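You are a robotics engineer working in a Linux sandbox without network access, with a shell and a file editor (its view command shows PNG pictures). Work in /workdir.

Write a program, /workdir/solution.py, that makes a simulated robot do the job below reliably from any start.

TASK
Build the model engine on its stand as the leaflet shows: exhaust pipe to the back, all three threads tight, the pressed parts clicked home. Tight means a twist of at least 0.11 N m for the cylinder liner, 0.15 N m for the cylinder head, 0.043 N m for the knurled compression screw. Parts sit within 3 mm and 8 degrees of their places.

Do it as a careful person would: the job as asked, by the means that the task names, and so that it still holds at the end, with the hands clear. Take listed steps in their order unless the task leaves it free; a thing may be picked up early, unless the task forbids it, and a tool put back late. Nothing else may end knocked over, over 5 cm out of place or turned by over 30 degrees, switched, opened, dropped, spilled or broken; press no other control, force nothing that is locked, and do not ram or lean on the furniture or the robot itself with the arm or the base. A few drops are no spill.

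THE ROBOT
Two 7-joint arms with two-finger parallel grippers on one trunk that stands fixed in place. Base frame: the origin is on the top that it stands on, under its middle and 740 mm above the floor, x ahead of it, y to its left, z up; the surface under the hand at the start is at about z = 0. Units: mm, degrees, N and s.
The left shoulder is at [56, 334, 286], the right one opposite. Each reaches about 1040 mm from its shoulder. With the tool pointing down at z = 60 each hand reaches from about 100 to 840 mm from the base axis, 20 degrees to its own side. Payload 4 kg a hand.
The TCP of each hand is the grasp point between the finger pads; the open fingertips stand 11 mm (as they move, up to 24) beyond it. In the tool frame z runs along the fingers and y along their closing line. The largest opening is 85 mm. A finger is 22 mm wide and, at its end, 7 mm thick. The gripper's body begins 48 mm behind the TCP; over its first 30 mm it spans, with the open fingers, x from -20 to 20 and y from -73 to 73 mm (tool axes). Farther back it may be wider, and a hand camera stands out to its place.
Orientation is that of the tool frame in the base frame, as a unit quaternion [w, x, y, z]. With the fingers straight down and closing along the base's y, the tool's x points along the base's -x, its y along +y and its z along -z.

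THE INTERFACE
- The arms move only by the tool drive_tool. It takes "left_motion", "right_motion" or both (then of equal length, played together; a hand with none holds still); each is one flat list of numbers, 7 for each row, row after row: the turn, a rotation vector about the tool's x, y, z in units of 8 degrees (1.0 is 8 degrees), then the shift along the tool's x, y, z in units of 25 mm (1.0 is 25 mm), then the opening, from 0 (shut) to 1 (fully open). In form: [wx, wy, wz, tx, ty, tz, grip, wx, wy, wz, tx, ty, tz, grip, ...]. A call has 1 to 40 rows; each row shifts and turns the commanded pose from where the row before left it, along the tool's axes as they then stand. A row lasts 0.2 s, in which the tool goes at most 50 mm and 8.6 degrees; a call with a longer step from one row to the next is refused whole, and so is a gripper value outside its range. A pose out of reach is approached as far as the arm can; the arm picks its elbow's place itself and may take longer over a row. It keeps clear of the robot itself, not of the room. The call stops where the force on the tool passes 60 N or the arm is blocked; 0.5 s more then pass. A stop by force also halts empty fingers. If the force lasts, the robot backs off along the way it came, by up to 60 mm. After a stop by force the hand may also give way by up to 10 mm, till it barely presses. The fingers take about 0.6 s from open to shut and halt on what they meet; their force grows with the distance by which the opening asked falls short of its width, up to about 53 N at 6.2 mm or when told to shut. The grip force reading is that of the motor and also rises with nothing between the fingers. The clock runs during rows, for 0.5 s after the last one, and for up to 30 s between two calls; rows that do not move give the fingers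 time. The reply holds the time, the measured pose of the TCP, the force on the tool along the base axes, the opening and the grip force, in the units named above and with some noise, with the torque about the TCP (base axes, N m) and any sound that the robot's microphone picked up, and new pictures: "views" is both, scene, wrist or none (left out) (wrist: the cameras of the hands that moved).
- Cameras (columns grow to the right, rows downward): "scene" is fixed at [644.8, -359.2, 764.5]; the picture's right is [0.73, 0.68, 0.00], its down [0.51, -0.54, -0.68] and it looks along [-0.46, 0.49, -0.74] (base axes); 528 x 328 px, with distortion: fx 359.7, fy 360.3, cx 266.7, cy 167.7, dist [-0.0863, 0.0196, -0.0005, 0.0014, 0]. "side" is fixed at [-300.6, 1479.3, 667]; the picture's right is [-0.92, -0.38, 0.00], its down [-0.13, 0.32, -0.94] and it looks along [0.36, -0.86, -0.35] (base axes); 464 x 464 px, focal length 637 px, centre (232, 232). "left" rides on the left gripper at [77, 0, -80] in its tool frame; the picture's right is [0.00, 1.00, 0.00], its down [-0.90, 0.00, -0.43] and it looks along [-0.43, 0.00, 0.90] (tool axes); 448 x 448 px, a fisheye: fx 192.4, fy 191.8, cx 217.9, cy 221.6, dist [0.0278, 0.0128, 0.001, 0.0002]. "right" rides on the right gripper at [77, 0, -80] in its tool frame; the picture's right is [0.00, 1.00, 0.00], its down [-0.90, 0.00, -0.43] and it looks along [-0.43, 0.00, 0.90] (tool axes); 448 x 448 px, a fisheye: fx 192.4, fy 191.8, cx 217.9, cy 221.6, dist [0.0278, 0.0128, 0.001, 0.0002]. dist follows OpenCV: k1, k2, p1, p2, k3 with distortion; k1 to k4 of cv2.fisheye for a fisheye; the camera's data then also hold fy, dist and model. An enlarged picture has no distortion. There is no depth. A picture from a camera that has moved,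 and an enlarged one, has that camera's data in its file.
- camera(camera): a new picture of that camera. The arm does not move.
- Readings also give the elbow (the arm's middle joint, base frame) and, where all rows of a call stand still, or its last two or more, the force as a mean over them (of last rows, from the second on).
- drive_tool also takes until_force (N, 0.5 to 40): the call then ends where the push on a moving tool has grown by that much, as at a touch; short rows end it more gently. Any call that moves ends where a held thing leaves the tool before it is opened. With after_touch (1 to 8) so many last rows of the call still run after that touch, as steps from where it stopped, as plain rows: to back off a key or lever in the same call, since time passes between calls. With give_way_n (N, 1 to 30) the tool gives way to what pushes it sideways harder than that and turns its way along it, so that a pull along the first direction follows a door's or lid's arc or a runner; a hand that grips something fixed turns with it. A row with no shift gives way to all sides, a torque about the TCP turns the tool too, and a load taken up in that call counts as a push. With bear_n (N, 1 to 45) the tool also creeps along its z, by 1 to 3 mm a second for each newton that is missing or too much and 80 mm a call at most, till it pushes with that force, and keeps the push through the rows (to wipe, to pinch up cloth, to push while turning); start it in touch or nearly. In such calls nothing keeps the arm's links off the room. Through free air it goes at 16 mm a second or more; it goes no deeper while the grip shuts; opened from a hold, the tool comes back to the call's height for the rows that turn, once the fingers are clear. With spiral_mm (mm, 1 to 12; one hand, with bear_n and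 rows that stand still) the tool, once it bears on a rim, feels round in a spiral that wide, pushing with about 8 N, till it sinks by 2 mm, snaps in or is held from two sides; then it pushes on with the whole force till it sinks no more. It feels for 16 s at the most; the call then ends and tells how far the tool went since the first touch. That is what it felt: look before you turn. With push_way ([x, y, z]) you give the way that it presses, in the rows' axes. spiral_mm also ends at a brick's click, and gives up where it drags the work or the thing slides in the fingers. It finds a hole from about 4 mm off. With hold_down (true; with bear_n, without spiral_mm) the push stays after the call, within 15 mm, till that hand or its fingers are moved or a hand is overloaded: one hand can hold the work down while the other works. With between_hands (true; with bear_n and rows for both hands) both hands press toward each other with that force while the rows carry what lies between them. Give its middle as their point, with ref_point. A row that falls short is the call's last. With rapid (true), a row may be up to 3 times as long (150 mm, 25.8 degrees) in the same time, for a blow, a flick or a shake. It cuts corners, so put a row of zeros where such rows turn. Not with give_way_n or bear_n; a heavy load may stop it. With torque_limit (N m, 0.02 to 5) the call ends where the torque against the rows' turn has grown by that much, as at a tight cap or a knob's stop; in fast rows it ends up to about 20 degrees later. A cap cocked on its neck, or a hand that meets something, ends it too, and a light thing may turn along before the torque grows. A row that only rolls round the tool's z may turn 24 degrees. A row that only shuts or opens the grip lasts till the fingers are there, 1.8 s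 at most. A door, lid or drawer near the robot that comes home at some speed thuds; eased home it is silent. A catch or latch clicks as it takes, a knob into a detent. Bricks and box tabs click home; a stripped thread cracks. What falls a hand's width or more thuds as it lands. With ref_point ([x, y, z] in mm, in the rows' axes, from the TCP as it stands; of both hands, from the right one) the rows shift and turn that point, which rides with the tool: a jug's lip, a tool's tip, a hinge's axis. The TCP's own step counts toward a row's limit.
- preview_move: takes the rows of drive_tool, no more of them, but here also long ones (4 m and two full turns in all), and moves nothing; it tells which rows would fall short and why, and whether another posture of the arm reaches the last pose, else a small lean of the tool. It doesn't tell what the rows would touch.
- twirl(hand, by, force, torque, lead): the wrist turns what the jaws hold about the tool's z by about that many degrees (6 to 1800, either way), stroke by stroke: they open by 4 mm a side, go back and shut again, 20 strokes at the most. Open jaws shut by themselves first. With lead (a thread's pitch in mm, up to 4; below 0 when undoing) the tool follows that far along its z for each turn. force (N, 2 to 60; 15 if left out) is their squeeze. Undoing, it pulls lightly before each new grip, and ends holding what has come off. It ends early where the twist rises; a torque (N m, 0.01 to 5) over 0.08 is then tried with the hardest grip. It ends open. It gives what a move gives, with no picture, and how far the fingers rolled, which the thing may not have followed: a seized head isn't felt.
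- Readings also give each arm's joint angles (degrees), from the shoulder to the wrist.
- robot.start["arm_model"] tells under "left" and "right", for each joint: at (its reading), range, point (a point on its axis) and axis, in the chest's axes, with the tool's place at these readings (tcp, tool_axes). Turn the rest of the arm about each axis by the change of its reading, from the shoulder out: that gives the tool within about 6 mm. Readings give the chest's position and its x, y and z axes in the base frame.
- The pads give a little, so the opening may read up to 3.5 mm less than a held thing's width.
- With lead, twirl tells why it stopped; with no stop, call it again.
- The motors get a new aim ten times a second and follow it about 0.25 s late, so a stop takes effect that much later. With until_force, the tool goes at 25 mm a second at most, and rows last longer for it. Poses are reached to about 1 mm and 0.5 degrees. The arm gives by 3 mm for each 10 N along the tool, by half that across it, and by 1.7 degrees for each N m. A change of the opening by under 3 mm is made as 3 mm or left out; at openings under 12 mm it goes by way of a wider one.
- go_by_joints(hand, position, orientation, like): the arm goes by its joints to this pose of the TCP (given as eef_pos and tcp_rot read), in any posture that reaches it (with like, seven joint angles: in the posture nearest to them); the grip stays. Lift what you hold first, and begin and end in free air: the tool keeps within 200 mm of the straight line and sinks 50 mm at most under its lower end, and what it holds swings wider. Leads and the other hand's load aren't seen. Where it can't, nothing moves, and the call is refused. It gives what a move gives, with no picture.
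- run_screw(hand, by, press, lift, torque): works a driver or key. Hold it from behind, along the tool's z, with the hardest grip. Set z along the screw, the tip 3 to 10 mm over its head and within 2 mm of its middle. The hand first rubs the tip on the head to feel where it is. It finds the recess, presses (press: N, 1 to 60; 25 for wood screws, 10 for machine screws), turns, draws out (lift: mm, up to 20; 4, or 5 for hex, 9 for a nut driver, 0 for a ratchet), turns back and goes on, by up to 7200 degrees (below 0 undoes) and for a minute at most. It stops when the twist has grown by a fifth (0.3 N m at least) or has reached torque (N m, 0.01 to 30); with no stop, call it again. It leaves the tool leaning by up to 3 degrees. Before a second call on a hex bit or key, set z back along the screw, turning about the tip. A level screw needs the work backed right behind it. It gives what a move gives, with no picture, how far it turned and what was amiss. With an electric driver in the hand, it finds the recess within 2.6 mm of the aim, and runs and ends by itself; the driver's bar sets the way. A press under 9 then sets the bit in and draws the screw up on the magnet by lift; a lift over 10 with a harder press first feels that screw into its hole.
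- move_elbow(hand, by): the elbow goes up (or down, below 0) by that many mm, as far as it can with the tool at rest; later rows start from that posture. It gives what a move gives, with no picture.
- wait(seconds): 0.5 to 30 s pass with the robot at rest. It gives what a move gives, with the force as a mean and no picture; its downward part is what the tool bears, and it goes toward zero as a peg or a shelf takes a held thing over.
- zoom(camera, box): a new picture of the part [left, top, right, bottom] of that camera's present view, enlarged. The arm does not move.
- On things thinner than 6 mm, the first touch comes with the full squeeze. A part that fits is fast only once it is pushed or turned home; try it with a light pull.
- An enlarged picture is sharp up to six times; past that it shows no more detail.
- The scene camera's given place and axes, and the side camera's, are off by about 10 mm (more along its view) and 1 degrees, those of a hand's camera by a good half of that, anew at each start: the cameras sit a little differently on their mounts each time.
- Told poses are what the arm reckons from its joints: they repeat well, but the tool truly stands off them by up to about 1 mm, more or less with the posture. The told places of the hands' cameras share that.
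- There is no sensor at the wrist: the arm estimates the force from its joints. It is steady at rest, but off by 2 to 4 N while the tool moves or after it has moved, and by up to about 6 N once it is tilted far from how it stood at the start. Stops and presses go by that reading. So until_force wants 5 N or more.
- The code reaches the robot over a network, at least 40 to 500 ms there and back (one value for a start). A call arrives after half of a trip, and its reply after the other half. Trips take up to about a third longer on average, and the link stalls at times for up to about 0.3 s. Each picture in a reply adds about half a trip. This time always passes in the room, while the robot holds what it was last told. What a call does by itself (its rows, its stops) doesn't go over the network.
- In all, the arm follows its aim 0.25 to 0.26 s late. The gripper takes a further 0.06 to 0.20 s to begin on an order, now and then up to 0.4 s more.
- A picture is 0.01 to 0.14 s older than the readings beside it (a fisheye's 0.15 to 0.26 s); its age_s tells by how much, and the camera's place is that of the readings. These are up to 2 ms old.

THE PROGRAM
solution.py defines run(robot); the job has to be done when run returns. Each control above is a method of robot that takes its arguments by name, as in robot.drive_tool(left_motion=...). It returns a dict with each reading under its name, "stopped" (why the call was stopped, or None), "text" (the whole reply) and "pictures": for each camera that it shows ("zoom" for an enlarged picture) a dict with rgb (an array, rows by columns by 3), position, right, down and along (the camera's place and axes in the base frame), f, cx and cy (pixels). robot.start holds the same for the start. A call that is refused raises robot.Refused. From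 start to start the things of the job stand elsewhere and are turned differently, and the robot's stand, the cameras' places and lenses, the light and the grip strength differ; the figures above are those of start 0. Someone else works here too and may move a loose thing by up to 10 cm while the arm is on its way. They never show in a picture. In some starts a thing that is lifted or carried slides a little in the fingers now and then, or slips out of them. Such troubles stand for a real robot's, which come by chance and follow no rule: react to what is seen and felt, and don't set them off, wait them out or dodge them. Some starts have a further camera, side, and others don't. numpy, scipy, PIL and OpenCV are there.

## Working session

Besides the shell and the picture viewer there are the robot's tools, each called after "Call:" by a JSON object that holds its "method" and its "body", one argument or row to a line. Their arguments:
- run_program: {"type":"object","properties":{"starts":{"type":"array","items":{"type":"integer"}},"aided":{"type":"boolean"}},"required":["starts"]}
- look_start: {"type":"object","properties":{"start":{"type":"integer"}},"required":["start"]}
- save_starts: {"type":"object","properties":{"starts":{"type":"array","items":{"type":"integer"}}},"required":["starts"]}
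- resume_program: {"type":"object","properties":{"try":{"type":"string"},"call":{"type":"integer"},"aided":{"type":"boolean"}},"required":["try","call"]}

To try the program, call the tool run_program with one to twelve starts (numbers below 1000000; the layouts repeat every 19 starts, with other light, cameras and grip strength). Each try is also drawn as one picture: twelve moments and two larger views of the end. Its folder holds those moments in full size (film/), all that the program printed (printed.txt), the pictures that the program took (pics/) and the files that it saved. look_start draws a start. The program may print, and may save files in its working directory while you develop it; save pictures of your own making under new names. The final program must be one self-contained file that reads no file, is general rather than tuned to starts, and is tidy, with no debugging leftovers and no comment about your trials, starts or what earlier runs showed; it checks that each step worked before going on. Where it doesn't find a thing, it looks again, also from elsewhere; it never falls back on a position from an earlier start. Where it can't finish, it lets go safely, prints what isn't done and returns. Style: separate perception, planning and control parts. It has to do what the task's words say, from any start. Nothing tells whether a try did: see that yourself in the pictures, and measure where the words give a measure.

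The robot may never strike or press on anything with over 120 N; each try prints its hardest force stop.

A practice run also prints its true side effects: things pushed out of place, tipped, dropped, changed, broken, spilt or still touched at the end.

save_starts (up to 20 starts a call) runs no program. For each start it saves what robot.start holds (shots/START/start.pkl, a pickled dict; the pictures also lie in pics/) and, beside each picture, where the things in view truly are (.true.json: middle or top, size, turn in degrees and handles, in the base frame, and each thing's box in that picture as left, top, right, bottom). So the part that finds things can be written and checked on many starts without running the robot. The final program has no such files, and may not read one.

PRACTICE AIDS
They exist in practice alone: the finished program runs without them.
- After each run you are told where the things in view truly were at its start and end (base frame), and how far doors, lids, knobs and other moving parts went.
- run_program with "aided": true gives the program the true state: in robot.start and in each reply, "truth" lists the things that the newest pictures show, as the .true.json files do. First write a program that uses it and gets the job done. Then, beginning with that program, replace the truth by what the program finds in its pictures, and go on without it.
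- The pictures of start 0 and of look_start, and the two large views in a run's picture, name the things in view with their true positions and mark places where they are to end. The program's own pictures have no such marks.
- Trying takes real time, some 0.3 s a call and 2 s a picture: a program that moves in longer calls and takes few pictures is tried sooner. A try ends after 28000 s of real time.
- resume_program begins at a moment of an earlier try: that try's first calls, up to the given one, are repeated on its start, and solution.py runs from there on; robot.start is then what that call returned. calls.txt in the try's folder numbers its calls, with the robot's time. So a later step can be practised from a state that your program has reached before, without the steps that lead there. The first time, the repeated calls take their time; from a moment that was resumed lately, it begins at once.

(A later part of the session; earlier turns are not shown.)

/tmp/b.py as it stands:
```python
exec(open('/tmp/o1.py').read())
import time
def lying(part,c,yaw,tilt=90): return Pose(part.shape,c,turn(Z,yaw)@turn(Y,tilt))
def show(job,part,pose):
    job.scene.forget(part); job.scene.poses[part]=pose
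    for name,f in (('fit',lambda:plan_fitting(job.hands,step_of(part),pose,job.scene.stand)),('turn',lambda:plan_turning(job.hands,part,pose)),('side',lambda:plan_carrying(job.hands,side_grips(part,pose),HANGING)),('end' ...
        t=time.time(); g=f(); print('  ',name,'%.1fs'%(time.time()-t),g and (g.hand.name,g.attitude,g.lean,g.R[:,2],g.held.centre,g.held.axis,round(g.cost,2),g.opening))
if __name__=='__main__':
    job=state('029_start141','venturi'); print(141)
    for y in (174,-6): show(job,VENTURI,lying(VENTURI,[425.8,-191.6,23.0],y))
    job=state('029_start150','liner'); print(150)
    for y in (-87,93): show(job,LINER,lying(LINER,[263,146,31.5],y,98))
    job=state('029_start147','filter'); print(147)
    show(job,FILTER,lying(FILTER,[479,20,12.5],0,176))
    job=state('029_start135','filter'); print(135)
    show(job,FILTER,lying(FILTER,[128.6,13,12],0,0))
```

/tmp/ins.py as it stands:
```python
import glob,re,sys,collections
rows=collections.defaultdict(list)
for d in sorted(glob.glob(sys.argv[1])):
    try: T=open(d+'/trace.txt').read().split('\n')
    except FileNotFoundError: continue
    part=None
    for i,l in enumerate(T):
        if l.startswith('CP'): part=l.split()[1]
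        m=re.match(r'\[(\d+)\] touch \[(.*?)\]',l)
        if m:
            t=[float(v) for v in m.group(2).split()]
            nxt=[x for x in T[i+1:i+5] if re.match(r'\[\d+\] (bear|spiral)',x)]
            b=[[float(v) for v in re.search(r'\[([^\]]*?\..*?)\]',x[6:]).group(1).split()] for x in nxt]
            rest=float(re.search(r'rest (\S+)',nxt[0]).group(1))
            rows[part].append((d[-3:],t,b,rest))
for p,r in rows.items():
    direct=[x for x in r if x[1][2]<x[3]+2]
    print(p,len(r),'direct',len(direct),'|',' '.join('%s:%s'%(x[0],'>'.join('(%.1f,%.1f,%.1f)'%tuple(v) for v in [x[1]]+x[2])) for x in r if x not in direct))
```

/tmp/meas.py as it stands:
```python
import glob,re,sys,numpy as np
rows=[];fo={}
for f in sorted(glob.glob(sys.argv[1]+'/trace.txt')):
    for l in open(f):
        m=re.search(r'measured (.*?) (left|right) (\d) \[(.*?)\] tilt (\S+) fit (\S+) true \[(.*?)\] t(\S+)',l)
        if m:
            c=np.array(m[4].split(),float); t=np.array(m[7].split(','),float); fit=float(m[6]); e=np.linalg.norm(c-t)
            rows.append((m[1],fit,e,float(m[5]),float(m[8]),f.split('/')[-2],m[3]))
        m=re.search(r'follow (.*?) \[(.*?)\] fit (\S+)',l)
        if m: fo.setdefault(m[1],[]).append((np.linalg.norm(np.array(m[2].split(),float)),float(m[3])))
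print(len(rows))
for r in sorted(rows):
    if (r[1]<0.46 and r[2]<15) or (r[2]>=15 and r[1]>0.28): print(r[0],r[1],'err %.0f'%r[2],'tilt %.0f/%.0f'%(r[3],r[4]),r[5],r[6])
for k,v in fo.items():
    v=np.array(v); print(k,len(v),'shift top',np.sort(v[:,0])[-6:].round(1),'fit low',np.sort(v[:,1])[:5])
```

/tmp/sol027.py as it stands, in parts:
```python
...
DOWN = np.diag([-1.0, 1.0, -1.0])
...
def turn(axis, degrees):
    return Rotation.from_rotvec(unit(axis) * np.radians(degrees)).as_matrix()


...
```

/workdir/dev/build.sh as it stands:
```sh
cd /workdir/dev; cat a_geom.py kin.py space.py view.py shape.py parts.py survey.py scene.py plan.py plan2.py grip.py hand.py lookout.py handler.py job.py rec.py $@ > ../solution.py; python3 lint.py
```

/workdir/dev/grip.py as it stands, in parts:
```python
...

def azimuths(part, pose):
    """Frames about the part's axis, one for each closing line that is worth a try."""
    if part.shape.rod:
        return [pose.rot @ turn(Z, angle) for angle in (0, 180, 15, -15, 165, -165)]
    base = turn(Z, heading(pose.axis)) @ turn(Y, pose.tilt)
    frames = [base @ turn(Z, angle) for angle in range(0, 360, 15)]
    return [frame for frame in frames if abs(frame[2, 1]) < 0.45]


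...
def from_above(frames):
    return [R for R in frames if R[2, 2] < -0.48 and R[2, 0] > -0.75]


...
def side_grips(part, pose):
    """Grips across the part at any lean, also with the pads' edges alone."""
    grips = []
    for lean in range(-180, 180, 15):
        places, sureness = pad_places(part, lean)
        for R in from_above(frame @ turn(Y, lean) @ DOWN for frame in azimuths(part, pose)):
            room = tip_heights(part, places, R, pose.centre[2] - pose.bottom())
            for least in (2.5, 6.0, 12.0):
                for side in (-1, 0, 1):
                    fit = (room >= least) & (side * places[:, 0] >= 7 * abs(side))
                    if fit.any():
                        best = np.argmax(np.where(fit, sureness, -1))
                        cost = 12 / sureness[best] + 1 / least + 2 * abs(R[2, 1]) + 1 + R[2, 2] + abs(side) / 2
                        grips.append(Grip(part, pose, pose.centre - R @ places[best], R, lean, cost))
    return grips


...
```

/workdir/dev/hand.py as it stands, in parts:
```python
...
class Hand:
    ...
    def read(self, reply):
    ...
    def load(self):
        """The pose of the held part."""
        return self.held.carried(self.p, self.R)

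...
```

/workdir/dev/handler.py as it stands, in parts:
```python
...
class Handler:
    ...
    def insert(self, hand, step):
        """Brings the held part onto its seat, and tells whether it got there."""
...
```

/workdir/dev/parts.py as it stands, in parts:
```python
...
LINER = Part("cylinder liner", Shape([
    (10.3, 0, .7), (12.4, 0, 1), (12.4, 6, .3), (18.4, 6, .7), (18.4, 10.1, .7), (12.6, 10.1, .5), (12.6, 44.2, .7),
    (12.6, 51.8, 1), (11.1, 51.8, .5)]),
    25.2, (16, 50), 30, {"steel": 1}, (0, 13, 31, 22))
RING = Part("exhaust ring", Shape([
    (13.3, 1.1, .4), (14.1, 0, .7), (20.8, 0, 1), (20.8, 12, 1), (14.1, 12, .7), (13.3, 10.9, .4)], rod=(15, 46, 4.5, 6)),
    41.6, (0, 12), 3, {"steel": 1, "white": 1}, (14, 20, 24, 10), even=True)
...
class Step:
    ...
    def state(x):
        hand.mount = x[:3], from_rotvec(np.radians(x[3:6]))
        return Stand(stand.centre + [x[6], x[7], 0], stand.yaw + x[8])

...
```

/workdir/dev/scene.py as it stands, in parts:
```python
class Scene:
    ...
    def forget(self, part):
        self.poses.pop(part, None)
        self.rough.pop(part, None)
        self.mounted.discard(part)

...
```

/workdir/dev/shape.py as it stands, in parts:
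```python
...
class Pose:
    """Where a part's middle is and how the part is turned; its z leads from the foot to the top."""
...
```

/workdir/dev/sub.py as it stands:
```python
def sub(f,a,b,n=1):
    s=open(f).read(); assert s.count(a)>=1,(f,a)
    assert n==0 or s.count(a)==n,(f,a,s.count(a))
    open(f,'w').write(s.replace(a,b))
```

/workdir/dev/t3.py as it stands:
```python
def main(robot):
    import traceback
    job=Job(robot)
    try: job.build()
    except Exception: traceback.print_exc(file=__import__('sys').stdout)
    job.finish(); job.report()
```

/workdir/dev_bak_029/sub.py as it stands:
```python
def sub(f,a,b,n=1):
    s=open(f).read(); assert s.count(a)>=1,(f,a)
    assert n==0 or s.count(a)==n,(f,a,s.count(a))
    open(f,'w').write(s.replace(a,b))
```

```bash
cat > /tmp/c2.py <<'E'
exec(open('/tmp/c.py').read().split("job=state")[0])
L=load('029_start150')
T={}
for n,k,e,t in L['log']:
    for x in e.get('truth') or []: T[x['name']]=x
for n,x in T.items():
    if 'ring' in n or 'liner' in n: print(n,x['centre'],x['tilt'],x['yaw'])
r=[x for n,x in T.items() if 'ring' in n][0]
job=state('029_start150','liner'); job.scene.forget(RING)
R=turn(Z,r['yaw']+90); ring=Pose(RING.shape,np.array(r['centre'])-12.5*R[:,0],R); job.scene.poses[RING]=ring
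for y in (-87,93): show(job,LINER,lying(LINER,[263,146,31.5],y,98))
job.scene.poses[LINER]=lying(LINER,[263,146,31.5],-87,98)
show(job,RING,ring)
L=load('029_start147'); print([(x['name'][:20],x['centre'],x['tilt']) for x in L['start']['truth'] if 'filter' in x['name']])
E
cd /workdir/dev; python3 /tmp/c2.py
```

```text
exhaust ring [266.0, 188.0, 21.0] 0 -55.0
cylinder liner [263.0, 147.0, 31.0] 98 -87.0
   fit 0.0s None
   turn 5.4s ('left', 'lying', 80, array([-0.02,  0.31, -0.95]), array([ 1., -0., 19.]), array([ 0.98, -0.  , -0.17]), np.float64(0.87), 39.2)
   side 4.7s ('left', 'as it hangs', 90, array([-0.01,  0.14, -0.99]), array([-0.,  0., 22.]), array([ 1., -0., -0.]), np.float64(1.22), 39.2)
   end 2.6s ('left', 'as it hangs', 90.0, array([-0.01,  0.14, -0.99]), array([ 0.  ,  0.  , 16.11]), array([ 0., -1., -0.]), np.float64(1.33), np.float64(65.8))
   fit 0.0s None
   turn 0.6s ('left', 'standing', 50, array([-0.16, -0.75, -0.64]), array([ 4.,  0., 23.]), array([ 0.77, -0.  , -0.64]), np.float64(3.32), 39.2)
   side 4.7s ('right', 'as it hangs', 90, array([ 0.01, -0.14, -0.99]), array([-0.,  0., 22.]), array([ 1., -0., -0.]), np.float64(1.14), 39.2)
   end 3.2s None
   fit 0.1s None
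   turn 4.2s None
   side 2.3s None
   end 0.0s None
[('air filter', [479.0, 20.0, 12.0], 176)]
```

```bash
cd /workdir/dev; cat > /tmp/e2.py <<'E'
import sys; sys.path.insert(0,'/workdir/dev')
from sub import sub
sub('grip.py','''def azimuths(part, pose):
    """Frames about the part's axis, one for each closing line that is worth a try."""
    if part.shape.rod:
''','''def azimuths(part, pose, all_round=False):
    """Frames about the part's axis, one for each closing line that is worth a try."""
    if part.shape.rod and not all_round:
''')
sub('grip.py','''        for R in from_above(frame @ turn(Y, lean) @ DOWN for frame in azimuths(part, pose)):
''','''        for R in from_above(frame @ turn(Y, lean) @ DOWN for frame in azimuths(part, pose, part is RING)):
''')
E
python3 /tmp/e2.py; sh build.sh t3.py; python3 /tmp/c2.py | tail -5
```

```text
unknown attrs ['Pickler', 'Unpickler', '__module__', 'drive_tool', 'format_exc', 'go_by_joints', 'print_exc', 'stdout']
unused ['restore', 'run', 'time'] ['persistent_id', 'persistent_load']
   fit 0.1s None
   turn 3.6s None
   side 6.0s ('left', 'as it hangs', -15, array([ 0.  ,  0.26, -0.97]), array([ 8.  , -0.  , 23.85]), array([-0.26,  0.  , -0.97]), np.float64(3.93), 55.6)
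   end 0.0s None
[('air filter', [479.0, 20.0, 12.0], 176)]
```

Call:
{"method": "run_program", "body": {
  "starts": [147,141,150,135,129,151,152,153,155,156,157,158],
  "aided": true
}}

```text
start 147: the program ran to its end; ended at 2292 s after 768 calls; force stops 0; side effects: none; picture: runs/030_start147/film.png
truly, at the start (base frame, mm): exhaust ring middle [265.0, 287.0, 21.0], turned -55.0 degrees; finned jacket middle [425.0, 96.0, 26.0], turned -80.0 degrees; fuel tank middle [374.0, 32.0, 45.0], turned 78.0 degrees; cylinder liner middle [149.0, 190.0, 16.0], turned 171.0 degrees; contra piston middle [370.0, 280.0, 23.0], turned -90.0 degrees; cylinder head middle [168.0, -281.0, 12.0], turned 6.0 degrees; knurled compression screw middle [375.0, -270.0, 29.0], turned -90.0 degrees; intake venturi middle [344.0, -85.0, 23.0], turned 163.0 degrees; air filter middle [479.0, 20.0, 12.0], turned 137.0 degrees; tank cap middle [295.0, -194.0, 22.0], turned 78.0 degrees; engine crankcase middle [275.0, 10.0, 59.0], turned -90.0 degrees; model engine leaflet middle [587.0, 7.0, 133.0], turned -92.0 degrees; engine board middle [315.0, 10.0, 15.0], turned -90.0 degrees
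truly, at the end (base frame, mm): exhaust ring middle [286.0, 14.0, 93.0], turned -89.0 degrees; finned jacket middle [275.0, 14.0, 110.0], turned -139.0 degrees; fuel tank middle [274.0, -60.0, 57.0], turned 63.0 degrees; cylinder liner middle [274.0, 15.0, 103.0], turned -149.0 degrees; contra piston middle [274.0, 15.0, 129.0], turned -88.0 degrees; cylinder head middle [274.0, 15.0, 133.0], turned 88.0 degrees; knurled compression screw middle [274.0, 15.0, 150.0], turned 31.0 degrees; intake venturi middle [274.0, 63.0, 80.0], turned 171.0 degrees; air filter middle [274.0, 63.0, 99.0], turned -14.0 degrees; tank cap middle [274.0, -60.0, 85.0], turned 93.0 degrees
Looking again: the air filter is no longer where it was seen.
The engine is built.

start 141: the program ran to its end; ended at 1907 s after 794 calls; force stops 0; side effects: none; picture: runs/030_start141/film.png
truly, at the start (base frame, mm): exhaust ring middle [265.0, 287.0, 21.0], turned -55.0 degrees; finned jacket middle [388.0, -56.0, 26.0], turned 90.0 degrees; fuel tank middle [364.0, -179.0, 45.0], turned -112.0 degrees; cylinder liner middle [275.0, 164.0, 31.0], turned 82.0 degrees; contra piston middle [370.0, 280.0, 23.0], turned -90.0 degrees; cylinder head middle [217.0, -336.0, 20.0], turned -49.0 degrees; knurled compression screw middle [375.0, -270.0, 29.0], turned -90.0 degrees; intake venturi middle [426.0, -192.0, 23.0], turned 174.0 degrees; air filter middle [416.0, 207.0, 27.0], turned -105.0 degrees; tank cap middle [229.0, -251.0, 22.0], turned -109.0 degrees; model engine leaflet middle [577.0, 122.0, 133.0], turned -97.0 degrees; engine crankcase middle [275.0, 10.0, 59.0], turned -90.0 degrees; engine board middle [315.0, 10.0, 15.0], turned -90.0 degrees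; club t-shirt middle [444.0, -465.0, 35.0], its own corners (two of the hem, then the upper outer ends) [[363.0, -461.0, 2.0], [439.0, -442.0, 1.0], [460.0, -563.0, 1.0], [383.0, -392.0, 3.0]], the middle of its top edge [535.0, -518.0, 2.0], 17% lying open
truly, at the end (base frame, mm): exhaust ring middle [282.0, 20.0, 93.0], turned -91.0 degrees; finned jacket middle [269.0, 20.0, 110.0], turned 149.0 degrees; fuel tank middle [270.0, -54.0, 57.0], turned -36.0 degrees; cylinder liner middle [269.0, 20.0, 103.0], turned 35.0 degrees; contra piston middle [269.0, 20.0, 129.0], turned 124.0 degrees; cylinder head middle [269.0, 20.0, 133.0], turned -60.0 degrees; knurled compression screw middle [269.0, 20.0, 150.0], turned -58.0 degrees; intake venturi middle [269.0, 68.0, 80.0], turned 95.0 degrees; air filter middle [269.0, 68.0, 99.0], turned -27.0 degrees; tank cap middle [270.0, -54.0, 85.0], turned -19.0 degrees
Looking again: the compression screw slipped out of the fingers.
Looking again: the compression screw slipped out of the fingers.
The engine is built.

start 150: the program ran to its end; ended at 1840 s after 703 calls; force stops 0; side effects: none; picture: runs/030_start150/film.png
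truly, at the start (base frame, mm): exhaust ring middle [265.0, 187.0, 21.0], turned -55.0 degrees; finned jacket middle [421.0, 84.0, 26.0], turned -15.0 degrees; fuel tank middle [339.0, -313.0, 45.0], turned -35.0 degrees; cylinder liner middle [287.0, 79.0, 31.0], turned -72.0 degrees; contra piston middle [370.0, 180.0, 23.0], turned -90.0 degrees; cylinder head middle [232.0, -333.0, 27.0], turned -151.0 degrees; knurled compression screw middle [375.0, -370.0, 29.0], turned -90.0 degrees; intake venturi middle [367.0, 65.0, 23.0], turned 137.0 degrees; air filter middle [386.0, -226.0, 27.0], turned -161.0 degrees; tank cap middle [177.0, -299.0, 7.0], turned 90.0 degrees; model engine leaflet middle [609.0, -52.0, 133.0], turned -90.0 degrees; club t-shirt middle [444.0, -565.0, 35.0], its own corners (two of the hem, then the upper outer ends) [[363.0, -561.0, 2.0], [439.0, -542.0, 1.0], [460.0, -663.0, 1.0], [383.0, -492.0, 3.0]], the middle of its top edge [535.0, -618.0, 2.0], 17% lying open; engine crankcase middle [275.0, -90.0, 59.0], turned -90.0 degrees; engine board middle [315.0, -90.0, 15.0], turned -90.0 degrees
truly, at the end (base frame, mm): exhaust ring middle [287.0, -86.0, 93.0], turned -91.0 degrees; finned jacket middle [275.0, -86.0, 110.0], turned -45.0 degrees; fuel tank middle [275.0, -160.0, 57.0], turned -36.0 degrees; cylinder liner middle [275.0, -85.0, 103.0], turned 106.0 degrees; contra piston middle [275.0, -85.0, 129.0], turned -30.0 degrees; cylinder head middle [275.0, -85.0, 133.0], turned 168.0 degrees; knurled compression screw middle [275.0, -85.0, 150.0], turned -93.0 degrees; intake venturi middle [275.0, -37.0, 80.0], turned -108.0 degrees; air filter middle [275.0, -37.0, 99.0], turned 34.0 degrees; tank cap middle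 [275.0, -160.0, 85.0], turned 23.0 degrees
Looking again: the venturi slipped out of the fingers.
The engine is built.

start 135: the program ran to its end; ended at 2242 s after 777 calls; force stops 0; side effects: none; picture: runs/030_start135/film.png
truly, at the start (base frame, mm): exhaust ring middle [215.0, 287.0, 21.0], turned -55.0 degrees; finned jacket middle [274.0, 164.0, 26.0], turned 142.0 degrees; fuel tank middle [268.0, -157.0, 45.0], turned 66.0 degrees; cylinder liner middle [88.0, 184.0, 16.0], turned -147.0 degrees; contra piston middle [320.0, 280.0, 23.0], turned -90.0 degrees; cylinder head middle [132.0, -275.0, 21.0], turned -103.0 degrees; knurled compression screw middle [325.0, -270.0, 29.0], turned -90.0 degrees; intake venturi middle [372.0, -6.0, 23.0], turned -169.0 degrees; air filter middle [352.0, 147.0, 27.0], turned 124.0 degrees; tank cap middle [256.0, -333.0, 12.0], turned -47.0 degrees; model engine leaflet middle [511.0, -52.0, 133.0], turned -89.0 degrees; engine crankcase middle [225.0, 10.0, 59.0], turned -90.0 degrees; engine board middle [265.0, 10.0, 15.0], turned -90.0 degrees
truly, at the end (base frame, mm): exhaust ring middle [238.0, 16.0, 93.0], turned -88.0 degrees; finned jacket middle [226.0, 16.0, 110.0], turned 65.0 degrees; fuel tank middle [226.0, -59.0, 57.0], turned -39.0 degrees; cylinder liner middle [225.0, 16.0, 103.0], turned -58.0 degrees; contra piston middle [225.0, 16.0, 129.0], turned -149.0 degrees; cylinder head middle [225.0, 16.0, 133.0], turned -58.0 degrees; knurled compression screw middle [225.0, 16.0, 150.0], turned 31.0 degrees; intake venturi middle [225.0, 64.0, 80.0], turned 26.0 degrees; air filter middle [225.0, 64.0, 99.0], turned 80.0 degrees; tank cap middle [226.0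, -59.0, 85.0], turned -43.0 degrees
Looking again: no free way for the arm.
Looking again: the exhaust ring slipped out of the fingers.
Looking again: the tank cap slipped out of the fingers.
The engine is built.

start 129: the program ran to its end; ended at 2029 s after 826 calls; force stops 0; side effects: none; picture: runs/030_start129/film.png
truly, at the start (base frame, mm): exhaust ring middle [265.0, 337.0, 21.0], turned -55.0 degrees; finned jacket middle [371.0, 129.0, 26.0], turned -53.0 degrees; fuel tank middle [396.0, -75.0, 45.0], turned 159.0 degrees; cylinder liner middle [214.0, 219.0, 31.0], turned -144.0 degrees; contra piston middle [370.0, 330.0, 23.0], turned -90.0 degrees; cylinder head middle [149.0, -94.0, 12.0], turned -120.0 degrees; knurled compression screw middle [375.0, -220.0, 29.0], turned -90.0 degrees; intake venturi middle [395.0, 270.0, 23.0], turned 149.0 degrees; air filter middle [366.0, 20.0, 27.0], turned 15.0 degrees; tank cap middle [234.0, -289.0, 11.0], turned 31.0 degrees; model engine leaflet middle [594.0, 125.0, 133.0], turned -86.0 degrees; engine board middle [315.0, 60.0, 15.0], turned -90.0 degrees; engine crankcase middle [275.0, 60.0, 59.0], turned -90.0 degrees; club t-shirt middle [444.0, -415.0, 35.0], its own corners (two of the hem, then the upper outer ends) [[363.0, -411.0, 2.0], [439.0, -392.0, 1.0], [460.0, -513.0, 1.0], [383.0, -342.0, 3.0]], the middle of its top edge [535.0, -468.0, 2.0], 17% lying open
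truly, at the end (base frame, mm): exhaust ring middle [289.0, 65.0, 93.0], turned -89.0 degrees; finned jacket middle [276.0, 66.0, 110.0], turned -116.0 degrees; fuel tank middle [276.0, -9.0, 57.0], turned 56.0 degrees; cylinder liner middle [276.0, 65.0, 103.0], turned 166.0 degrees; contra piston middle [276.0, 65.0, 129.0], turned 156.0 degrees; cylinder head middle [276.0, 65.0, 133.0], turned -64.0 degrees; knurled compression screw middle [276.0, 65.0, 150.0], turned -89.0 degrees; intake venturi middle [276.0, 113.0, 80.0], turned 31.0 degrees; air filter middle [276.0, 113.0, 99.0], turned 1.0 degrees; tank cap middle [276.0, -9.0, 85.0], turned -73.0 degrees
The engine is built.

start 151: the program ran to its end; ended at 1819 s after 707 calls; force stops 0; side effects: none; picture: runs/030_start151/film.png
truly, at the start (base frame, mm): exhaust ring middle [265.0, 237.0, 21.0], turned -55.0 degrees; finned jacket middle [421.0, 89.0, 26.0], turned 147.0 degrees; fuel tank middle [416.0, -236.0, 45.0], turned 32.0 degrees; cylinder liner middle [134.0, -15.0, 16.0], turned 130.0 degrees; contra piston middle [370.0, 230.0, 23.0], turned -90.0 degrees; cylinder head middle [346.0, -390.0, 19.0], turned -108.0 degrees; knurled compression screw middle [375.0, -320.0, 29.0], turned -90.0 degrees; intake venturi middle [427.0, -153.0, 23.0], turned -121.0 degrees; air filter middle [462.0, -98.0, 12.0], turned 85.0 degrees; tank cap middle [257.0, -176.0, 22.0], turned 121.0 degrees; model engine leaflet middle [610.0, -2.0, 133.0], turned -91.0 degrees; engine crankcase middle [275.0, -40.0, 59.0], turned -90.0 degrees; engine board middle [315.0, -40.0, 15.0], turned -90.0 degrees; club t-shirt middle [444.0, -515.0, 35.0], its own corners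 (two of the hem, then the upper outer ends) [[363.0, -511.0, 2.0], [439.0, -492.0, 1.0], [460.0, -613.0, 1.0], [383.0, -442.0, 3.0]], the middle of its top edge [535.0, -568.0, 2.0], 17% lying open
truly, at the end (base frame, mm): exhaust ring middle [288.0, -35.0, 93.0], turned -91.0 degrees; finned jacket middle [276.0, -35.0, 110.0], turned 27.0 degrees; fuel tank middle [275.0, -110.0, 57.0], turned 61.0 degrees; cylinder liner middle [275.0, -35.0, 103.0], turned 61.0 degrees; contra piston middle [275.0, -35.0, 129.0], turned -180.0 degrees; cylinder head middle [275.0, -35.0, 133.0], turned -118.0 degrees; knurled compression screw middle [275.0, -35.0, 150.0], turned -63.0 degrees; intake venturi middle [275.0, 13.0, 80.0], turned 81.0 degrees; air filter middle [275.0, 13.0, 99.0], turned 126.0 degrees; tank cap middle [275.0, -110.0, 85.0], turned 136.0 degrees
The engine is built.

start 152: the program ran to its end; ended at 2223 s after 807 calls; force stops 0; side effects: none; picture: runs/030_start152/film.png
truly, at the start (base frame, mm): exhaust ring middle [215.0, 337.0, 21.0], turned -55.0 degrees; finned jacket middle [341.0, 118.0, 26.0], turned 62.0 degrees; fuel tank middle [335.0, -57.0, 45.0], turned 92.0 degrees; cylinder liner middle [125.0, 27.0, 23.0], turned 166.0 degrees; contra piston middle [320.0, 330.0, 23.0], turned -90.0 degrees; cylinder head middle [123.0, -198.0, 12.0], turned -132.0 degrees; knurled compression screw middle [325.0, -220.0, 29.0], turned -90.0 degrees; intake venturi middle [362.0, 48.0, 23.0], turned -70.0 degrees; air filter middle [416.0, -82.0, 14.0], turned -53.0 degrees; tank cap middle [271.0, -238.0, 22.0], turned 167.0 degrees; model engine leaflet middle [540.0, 59.0, 133.0], turned -97.0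 degrees; engine crankcase middle [225.0, 60.0, 59.0], turned -90.0 degrees; engine board middle [265.0, 60.0, 15.0], turned -90.0 degrees
truly, at the end (base frame, mm): exhaust ring middle [237.0, 66.0, 93.0], turned -90.0 degrees; finned jacket middle [225.0, 66.0, 110.0], turned 44.0 degrees; fuel tank middle [225.0, -10.0, 57.0], turned -147.0 degrees; cylinder liner middle [225.0, 66.0, 103.0], turned -45.0 degrees; contra piston middle [225.0, 66.0, 129.0], turned -90.0 degrees; cylinder head middle [225.0, 66.0, 133.0], turned -170.0 degrees; knurled compression screw middle [225.0, 66.0, 150.0], turned 29.0 degrees; intake venturi middle [225.0, 114.0, 80.0], turned -104.0 degrees; air filter middle [225.0, 114.0, 99.0], turned 91.0 degrees; tank cap middle [225.0, -10.0, 85.0], turned -148.0 degrees
The engine is built.

start 153: the program ran to its end; ended at 2084 s after 849 calls; force stops 0; side effects: none; picture: runs/030_start153/film.png
truly, at the start (base frame, mm): exhaust ring middle [265.0, 287.0, 21.0], turned -55.0 degrees; finned jacket middle [377.0, 190.0, 26.0], turned 165.0 degrees; fuel tank middle [396.0, -207.0, 45.0], turned -54.0 degrees; cylinder liner middle [87.0, 218.0, 16.0], turned 122.0 degrees; contra piston middle [370.0, 280.0, 23.0], turned -90.0 degrees; cylinder head middle [183.0, -313.0, 20.0], turned 27.0 degrees; knurled compression screw middle [375.0, -270.0, 29.0], turned -90.0 degrees; intake venturi middle [460.0, 192.0, 8.0], turned -3.0 degrees; air filter middle [355.0, -54.0, 27.0], turned 148.0 degrees; tank cap middle [282.0, -225.0, 22.0], turned -43.0 degrees; model engine leaflet middle [589.0, -50.0, 133.0], turned -93.0 degrees; engine crankcase middle [275.0, 10.0, 59.0], turned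 -90.0 degrees; engine board middle [315.0, 10.0, 15.0], turned -90.0 degrees; club t-shirt middle [444.0, -465.0, 35.0], its own corners (two of the hem, then the upper outer ends) [[363.0, -461.0, 2.0], [439.0, -442.0, 1.0], [460.0, -563.0, 1.0], [383.0, -392.0, 3.0]], the middle of its top edge [535.0, -518.0, 2.0], 17% lying open
truly, at the end (base frame, mm): exhaust ring middle [288.0, 14.0, 93.0], turned -94.0 degrees; finned jacket middle [276.0, 15.0, 110.0], turned 78.0 degrees; fuel tank middle [276.0, -60.0, 57.0], turned 45.0 degrees; cylinder liner middle [275.0, 15.0, 103.0], turned 121.0 degrees; contra piston middle [275.0, 15.0, 129.0], turned 131.0 degrees; cylinder head middle [275.0, 15.0, 133.0], turned 36.0 degrees; knurled compression screw middle [275.0, 15.0, 150.0], turned 29.0 degrees; intake venturi middle [276.0, 63.0, 80.0], turned 44.0 degrees; air filter middle [276.0, 63.0, 99.0], turned -106.0 degrees; tank cap middle [276.0, -60.0, 85.0], turned -13.0 degrees
Looking again: the exhaust ring slipped out of the fingers.
Looking again: the finned jacket slipped out of the fingers.
Looking again: the finned jacket slipped out of the fingers.
Looking again: the cylinder head slipped out of the fingers.
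Looking again: the fingers did not close on the venturi.
Looking again: the fuel tank slipped out of the fingers.
The engine is built.

start 155: the program ran to its end; ended at 1857 s after 680 calls; force stops 0; side effects: none; picture: runs/030_start155/film.png
truly, at the start (base frame, mm): exhaust ring middle [265.0, 287.0, 21.0], turned -55.0 degrees; finned jacket middle [337.0, 206.0, 26.0], turned -77.0 degrees; fuel tank middle [383.0, -63.0, 45.0], turned 1.0 degrees; cylinder liner middle [152.0, 173.0, 16.0], turned 154.0 degrees; contra piston middle [370.0, 280.0, 23.0], turned -90.0 degrees; cylinder head middle [247.0, -175.0, 27.0], turned -64.0 degrees; knurled compression screw middle [375.0, -270.0, 29.0], turned -90.0 degrees; intake venturi middle [423.0, 223.0, 23.0], turned 154.0 degrees; air filter middle [404.0, 136.0, 27.0], turned 10.0 degrees; tank cap middle [285.0, -308.0, 22.0], turned 99.0 degrees; model engine leaflet middle [608.0, 69.0, 133.0], turned -91.0 degrees; engine crankcase middle [275.0, 10.0, 59.0], turned -90.0 degrees; engine board middle [315.0, 10.0, 15.0], turned -90.0 degrees; club t-shirt middle [444.0, -465.0, 35.0], its own corners (two of the hem, then the upper outer ends) [[363.0, -461.0, 2.0], [439.0, -442.0, 1.0], [460.0, -563.0, 1.0], [383.0, -392.0, 3.0]], the middle of its top edge [535.0, -518.0, 2.0], 17% lying open
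truly, at the end (base frame, mm): exhaust ring middle [288.0, 15.0, 93.0], turned -90.0 degrees; finned jacket middle [274.0, 14.0, 110.0], turned -16.0 degrees; fuel tank middle [275.0, -60.0, 57.0], turned 121.0 degrees; cylinder liner middle [275.0, 15.0, 103.0], turned -14.0 degrees; contra piston middle [275.0, 15.0, 129.0], turned 134.0 degrees; cylinder head middle [275.0, 15.0, 133.0], turned -76.0 degrees; knurled compression screw middle [275.0, 15.0, 150.0], turned -94.0 degrees; intake venturi middle [275.0, 63.0, 80.0], turned -1.0 degrees; air filter middle [275.0, 63.0, 99.0], turned -20.0 degrees; tank cap middle [275.0, -60.0, 85.0], turned 84.0 degrees
Looking again: the fingers met something on the way to the finned jacket.
The engine is built.

start 156: the program ran to its end; ended at 1876 s after 695 calls; force stops 0; side effects: none; picture: runs/030_start156/film.png
truly, at the start (base frame, mm): exhaust ring middle [265.0, 237.0, 21.0], turned -55.0 degrees; finned jacket middle [431.0, 181.0, 26.0], turned 95.0 degrees; fuel tank middle [391.0, -248.0, 45.0], turned -86.0 degrees; cylinder liner middle [129.0, 8.0, 16.0], turned -149.0 degrees; contra piston middle [370.0, 230.0, 23.0], turned -90.0 degrees; cylinder head middle [328.0, -359.0, 27.0], turned 171.0 degrees; knurled compression screw middle [375.0, -320.0, 29.0], turned -90.0 degrees; intake venturi middle [429.0, -175.0, 23.0], turned 141.0 degrees; air filter middle [396.0, -89.0, 27.0], turned -17.0 degrees; tank cap middle [236.0, -287.0, 22.0], turned 78.0 degrees; model engine leaflet middle [597.0, -51.0, 133.0], turned -86.0 degrees; engine crankcase middle [275.0, -40.0, 59.0], turned -90.0 degrees; engine board middle [315.0, -40.0, 15.0], turned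 -90.0 degrees
truly, at the end (base frame, mm): exhaust ring middle [288.0, -36.0, 93.0], turned -93.0 degrees; finned jacket middle [275.0, -36.0, 110.0], turned -27.0 degrees; fuel tank middle [275.0, -111.0, 57.0], turned 49.0 degrees; cylinder liner middle [275.0, -35.0, 103.0], turned -45.0 degrees; contra piston middle [275.0, -35.0, 129.0], turned -180.0 degrees; cylinder head middle [275.0, -35.0, 133.0], turned -146.0 degrees; knurled compression screw middle [275.0, -35.0, 150.0], turned 15.0 degrees; intake venturi middle [276.0, 13.0, 80.0], turned -151.0 degrees; air filter middle [276.0, 13.0, 99.0], turned 73.0 degrees; tank cap middle [275.0, -111.0, 85.0], turned 77.0 degrees
The engine is built.

start 157: the program ran to its end; ended at 1949 s after 705 calls; force stops 0; side effects: none; picture: runs/030_start157/film.png
truly, at the start (base frame, mm): exhaust ring middle [215.0, 287.0, 21.0], turned -55.0 degrees; finned jacket middle [357.0, -60.0, 26.0], turned -33.0 degrees; fuel tank middle [363.0, -150.0, 45.0], turned -177.0 degrees; cylinder liner middle [173.0, 209.0, 31.0], turned 52.0 degrees; contra piston middle [320.0, 280.0, 23.0], turned -90.0 degrees; cylinder head middle [231.0, -148.0, 27.0], turned -134.0 degrees; knurled compression screw middle [325.0, -270.0, 29.0], turned -90.0 degrees; intake venturi middle [384.0, -9.0, 23.0], turned -94.0 degrees; air filter middle [376.0, 233.0, 27.0], turned -79.0 degrees; tank cap middle [205.0, -297.0, 22.0], turned -109.0 degrees; model engine leaflet middle [548.0, 33.0, 133.0], turned -91.0 degrees; engine board middle [265.0, 10.0, 15.0], turned -90.0 degrees; engine crankcase middle [225.0, 10.0, 59.0], turned -90.0 degrees
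truly, at the end (base frame, mm): exhaust ring middle [238.0, 16.0, 93.0], turned -91.0 degrees; finned jacket middle [225.0, 16.0, 110.0], turned -17.0 degrees; fuel tank middle [225.0, -60.0, 57.0], turned 139.0 degrees; cylinder liner middle [225.0, 15.0, 103.0], turned -31.0 degrees; contra piston middle [225.0, 15.0, 129.0], turned -136.0 degrees; cylinder head middle [225.0, 15.0, 133.0], turned 130.0 degrees; knurled compression screw middle [225.0, 15.0, 150.0], turned 0.0 degrees; intake venturi middle [226.0, 63.0, 80.0], turned 16.0 degrees; air filter middle [226.0, 63.0, 99.0], turned -124.0 degrees; tank cap middle [225.0, -60.0, 85.0], turned -124.0 degrees
Looking again: the cylinder head slipped out of the fingers.
The engine is built.

start 158: the program ran to its end; ended at 2112 s after 743 calls; force stops 0; side effects: none; picture: runs/030_start158/film.png
truly, at the start (base frame, mm): exhaust ring middle [265.0, 337.0, 21.0], turned -55.0 degrees; finned jacket middle [397.0, 73.0, 26.0], turned -114.0 degrees; fuel tank middle [378.0, -9.0, 45.0], turned 125.0 degrees; cylinder liner middle [180.0, 42.0, 24.0], turned -169.0 degrees; contra piston middle [370.0, 330.0, 23.0], turned -90.0 degrees; cylinder head middle [170.0, -220.0, 12.0], turned 49.0 degrees; knurled compression screw middle [375.0, -220.0, 29.0], turned -90.0 degrees; intake venturi middle [404.0, 172.0, 23.0], turned 37.0 degrees; air filter middle [412.0, 250.0, 27.0], turned 41.0 degrees; tank cap middle [321.0, -214.0, 22.0], turned 97.0 degrees; model engine leaflet middle [572.0, 30.0, 133.0], turned -94.0 degrees; engine crankcase middle [275.0, 60.0, 59.0], turned -90.0 degrees; engine board middle [315.0, 60.0, 15.0], turned -90.0 degrees; drone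 prop middle [441.0, 873.0, 136.0], turned 178.0 degrees; lipo pack middle [579.0, 893.0, 143.0], turned 172.0 degrees; spares box leaflet middle [914.0, 620.0, 273.0], turned -90.0 degrees
truly, at the end (base frame, mm): exhaust ring middle [288.0, 65.0, 93.0], turned -90.0 degrees; finned jacket middle [275.0, 65.0, 110.0], turned -98.0 degrees; fuel tank middle [276.0, -10.0, 57.0], turned -167.0 degrees; cylinder liner middle [275.0, 65.0, 103.0], turned -5.0 degrees; contra piston middle [275.0, 65.0, 129.0], turned -54.0 degrees; cylinder head middle [275.0, 65.0, 133.0], turned 43.0 degrees; knurled compression screw middle [275.0, 65.0, 150.0], turned -90.0 degrees; intake venturi middle [275.0, 113.0, 80.0], turned -74.0 degrees; air filter middle [275.0, 113.0, 99.0], turned 57.0 degrees; tank cap middle [276.0, -10.0, 85.0], turned 37.0 degrees
Looking again: the contra piston slipped out of the fingers.
Looking again: the cylinder head slipped out of the fingers.
The engine is built.
```

```bash
cd /workdir/runs; python3 /tmp/meas.py '/workdir/runs/030_*'; python3 /tmp/ins.py '/workdir/runs/030_*' | cut -c1-330; grep -h -o "heard: [a-z, ]*" 030_*/trace.txt | sort | uniq -c; grep -n "REFUSED\|leant\|blocked" 030_*/trace.txt | cut -c1-220 | head -20
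```

```text
198
cylinder liner 0.41 err 1 tilt 102/98 030_start129 3
cylinder liner 0.42 err 2 tilt 103/98 030_start135 3
cylinder liner 0.42 err 2 tilt 98/98 030_start151 3
cylinder liner 0.44 err 2 tilt 100/98 030_start150 3
cylinder liner 0.45 err 0 tilt 98/98 030_start141 3
cylinder liner 0.45 err 1 tilt 0/0 030_start150 3
cylinder liner 0.45 err 2 tilt 0/0 030_start147 3
fuel tank 0.17 err 15 tilt 152/0 030_start129 3
fuel tank 0.39 err 1 tilt 0/0 030_start129 3
fuel tank 0.4 err 1 tilt 0/0 030_start150 3
fuel tank 0.43 err 1 tilt 0/0 030_start155 3
fuel tank 0.45 err 0 tilt 0/0 030_start129 3
stand 36 shift top [1.7 1.8 2.1 2.1 2.5 2.6] fit low [0.37 0.41 0.41 0.43 0.43]
cylinder liner 63 shift top [3.  3.6 3.7 4.  4.  5. ] fit low [0.07 0.45 0.46 0.47 0.47]
contra piston 12 shift top [0.6 0.7 0.9 0.9 1.  3.6] fit low [0.59 0.79 0.79 0.83 0.85]
cylinder head 40 shift top [1.4 1.5 1.9 2.2 2.5 8.5] fit low [0.58 0.59 0.63 0.68 0.68]
venturi 24 shift top [1.1 1.2 1.2 1.2 1.5 3.9] fit low [0.69 0.7  0.74 0.74 0.75]
air filter 12 shift top [0.6 0.7 0.7 0.8 0.9 1.5] fit low [0.69 0.72 0.76 0.78 0.78]
fuel tank 12 shift top [1.5 1.6 2.2 2.6 2.8 3.5] fit low [0.47 0.49 0.51 0.53 0.56]
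tank cap 12 shift top [0.8 0.8 0.9 1.1 1.6 3.4] fit low [0.68 0.68 0.73 0.75 0.8 ]
liner 12 direct 12 | 
ring 12 direct 12 | 
jacket 14 direct 12 | 129:(0.6,-0.5,28.3)>(1.3,-0.5,27.0)>(1.0,-0.3,24.0) 129:(0.4,0.2,29.9)>(0.6,-0.2,29.4)>(-1.3,-1.0,21.3)
piston 12 direct 9 | 129:(-0.8,-0.4,5.3)>(-0.9,-0.4,5.0)>(-2.2,-0.1,2.3) 141:(-0.2,-0.0,6.3)>(-0.2,0.3,2.4) 147:(0.1,-0.0,6.6)>(0.7,0.3,1.1)
head 12 direct 11 | 135:(0.1,-0.1,7.0)>(0.6,0.2,5.8)>(-0.4,-2.0,0.9)
screw 15 direct 10 | 141:(1.7,0.2,7.5)>(1.8,0.4,7.4)>(1.5,1.1,6.3) 141:(0.3,-0.3,12.9)>(0.6,0.1,12.8)>(3.6,1.6,7.5) 141:(-0.1,-0.0,12.5)>(0.2,0.1,12.0)>(4.1,1.2,6.9) 141:(-0.9,0.4,5.7)>(-1.0,0.5,5.6) 155:(0.1,0.4,7.4)>(-0.1,0.5,7.0)>(-0.7,-0.3,2.5)
venturi 12 direct 7 | 147:(0.2,-0.0,6.6)>(0.3,0.2,6.7)>(0.6,-1.2,1.1) 150:(0.1,0.2,6.0)>(0.1,0.2,6.0)>(-0.4,1.0,0.6) 151:(0.5,-0.5,7.1)>(0.4,-0.5,7.1)>(0.9,-0.6,1.5) 152:(-0.2,0.5,6.2)>(-0.2,0.6,6.0)>(-0.4,1.8,1.4) 157:(-0.2,0.2,6.9)>(-0.2,0.2,6.9)>(-0.3,1.3,1.0)
filter 21 direct 9 | 135:(0.3,-0.6,5.5)>(0.6,-0.2,4.7)>(1.3,0.0,-0.2) 141:(-0.4,-0.7,5.4)>(-0.3,-0.7,5.5)>(1.5,-0.2,6.0) 141:(1.5,-0.2,6.1)>(1.5,-0.2,6.0)>(0.1,0.5,3.9) 141:(0.1,0.9,5.7)>(0.1,0.5,3.9)>(-0.9,0.3,0.5) 147:(0.0,-0.0,5.6)>(-0.1,0.4,1.0) 151:(0.4,0.5,6.4)>(0.5,0.4,6.4)>(1.5,0.0,6.2) 151:(1.6,-0.1,6.3)>(1.5,0.0,6.2)>(
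tank 12 direct 12 | 
cap 12 direct 10 | 129:(0.1,-0.4,6.9)>(0.4,-0.0,1.7) 152:(0.1,-0.1,6.8)>(0.4,-1.0,1.8)
     48 heard: snap
      3 heard: thud 
030_start147/trace.txt:10:   REFUSED 76 go_by_joints it found no way there; nothing moved
030_start147/trace.txt:122:   REFUSED 490 go_by_joints it found no way there; nothing moved
030_start150/trace.txt:124:   REFUSED 465 go_by_joints it found no way there; nothing moved
030_start152/trace.txt:127:   REFUSED 516 go_by_joints it found no way there; nothing moved
030_start157/trace.txt:129:   REFUSED 506 go_by_joints it found no way there; nothing moved
```

```bash
cd /workdir/runs; for s in 135 147 153 155; do echo == $s; grep -n -B4 -A4 "LOST.*\(no free\|no longer\|did not close\|met something\)" 030_start$s/trace.txt | cut -c1-200; done
```

```text
== 135
6-[66] measured cylinder liner right 3 [ 87.22 183.58  17.85] tilt 102.6 fit 0.42 true [88.0, 184.0, 16.0] t98 y-147.0
7-[79] hover left lean -45 [-0.24  0.71 -0.04] fit 0.67
8-[84] gripped [-0.16 -0.04 -0.13] [ 0.78 -0.18 -0.78] [ 86.69 184.04  17.7 ] true [88.0, 184.0, 16.0] t98 y-147.0
9-[85] set down at [338.47  68.65  41.13] 1.11
10:[85] LOST NoWay('no free way for the arm') 
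11-[86] set down at [338.47  68.65  41.13] 1.11
12-[102] in hand [-0.53  0.04  0.11] [-0.34 -4.81  0.21] fit 0.63 [337.78  69.37 121.23] true [338.0, 71.0, 121.0] t5 y-88.0
13-[102] set down at [338.47  68.65  41.05] 0.71
14-[104] in hand [-0.11  0.12  0.09] [-0.14  0.38  0.12] fit 0.68 [338.49  68.71 121.06] true [338.0, 70.0, 121.0] t0 y-88.0
== 147
142-CP filter 549
143-[555] measured air filter left 3 [481.06  18.87  13.4 ] tilt 176.1 fit 0.79 true [479.0, 20.0, 12.0] t176 y137.0
144-[561] measured fuel tank left 3 [375.23  30.7   44.46] tilt 0.0 fit 0.50 true [374.0, 32.0, 45.0] t0 y78.0
145-[567] hover right lean 140 [-3.09  3.43 -0.11] fit 0.64
146:[567] LOST Lost('the air filter is no longer where it was seen') 
147-[576] measured air filter right 3 [479.5   21.61  12.  ] tilt 180.0 fit 0.73 true [479.0, 20.0, 12.0] t176 y137.0
148-[580] hover right lean 140 [-0.49 -0.22  0.02] fit 0.57
149-[586] gripped [-0.59 -0.88  0.44] [-0.02 -0.29  0.01] [479.31  20.38  12.06] true [479.0, 20.0, 12.0] t177 y137.0
150-[587] set down at [392.31 159.34  27.  ] 90.0
== 153
135-[546] inspect compression screw [0.64 0.09 0.51] tilt 0.2 yaw -151.3 fit 0.55 true [275.0, 15.0, 150.0] t0 y29.0
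136-CP venturi 546
137-[555] measured venturi left 3 [459.54 192.82   8.85] tilt 91.6 fit 0.78 true [460.0, 192.0, 8.0] t90 y-3.0
138-[559] hover left lean 45 [-0.11  1.14 -0.04] fit 0.69
139:[566] LOST Lost('the fingers did not close on the venturi') 
140-[574] measured venturi left 3 [448.09 189.54  13.78] tilt 59.0 fit 0.15 true [474.0, 162.0, 8.0] t90 y142.0
141-[584] measured venturi left 3 [474.42 162.5    8.38] tilt 89.7 fit 0.59 true [474.0, 162.0, 8.0] t90 y142.0
142-[587] hover left lean 90 [-0.18 -1.11 -0.  ] fit 0.88
143-[594] gripped [-0.43  0.51  0.01] [0.   0.1  0.07] [474.48 161.05   8.36] true [474.0, 161.0, 8.0] t90 y142.0
== 155
42-[205] inspect exhaust ring [ 0.62  0.26 -0.24] tilt 0.4 yaw 0.2 fit 0.64 true [288.0, 15.0, 93.0] t0 y-90.0
43-CP jacket 205
44-[214] measured finned jacket left 3 [336.94 205.51  25.92] tilt 0.0 fit 0.64 true [337.0, 206.0, 26.0] t0 y-77.0
45-[217] hover left lean 0.0 [0.13 0.08 0.13] fit 0.88
46:[218] LOST Lost('the fingers met something on the way to the finned jacket') 
47-[226] measured finned jacket left 3 [342.23 195.16  20.4 ] tilt 79.3 fit 0.24 true [352.0, 146.0, 26.0] t0 y-91.0
48-[237] measured finned jacket left 3 [351.76 145.77  25.93] tilt 0.0 fit 0.60 true [352.0, 146.0, 26.0] t0 y-91.0
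49-[241] hover left lean 0.0 [0.9  0.17 0.15] fit 0.88
50-[245] gripped [-0.6   0.29 -0.12] [ 0.04 -0.66 -0.  ] [353.07 145.56  26.17] true [352.0, 146.0, 26.0] t1 y-91.0
```

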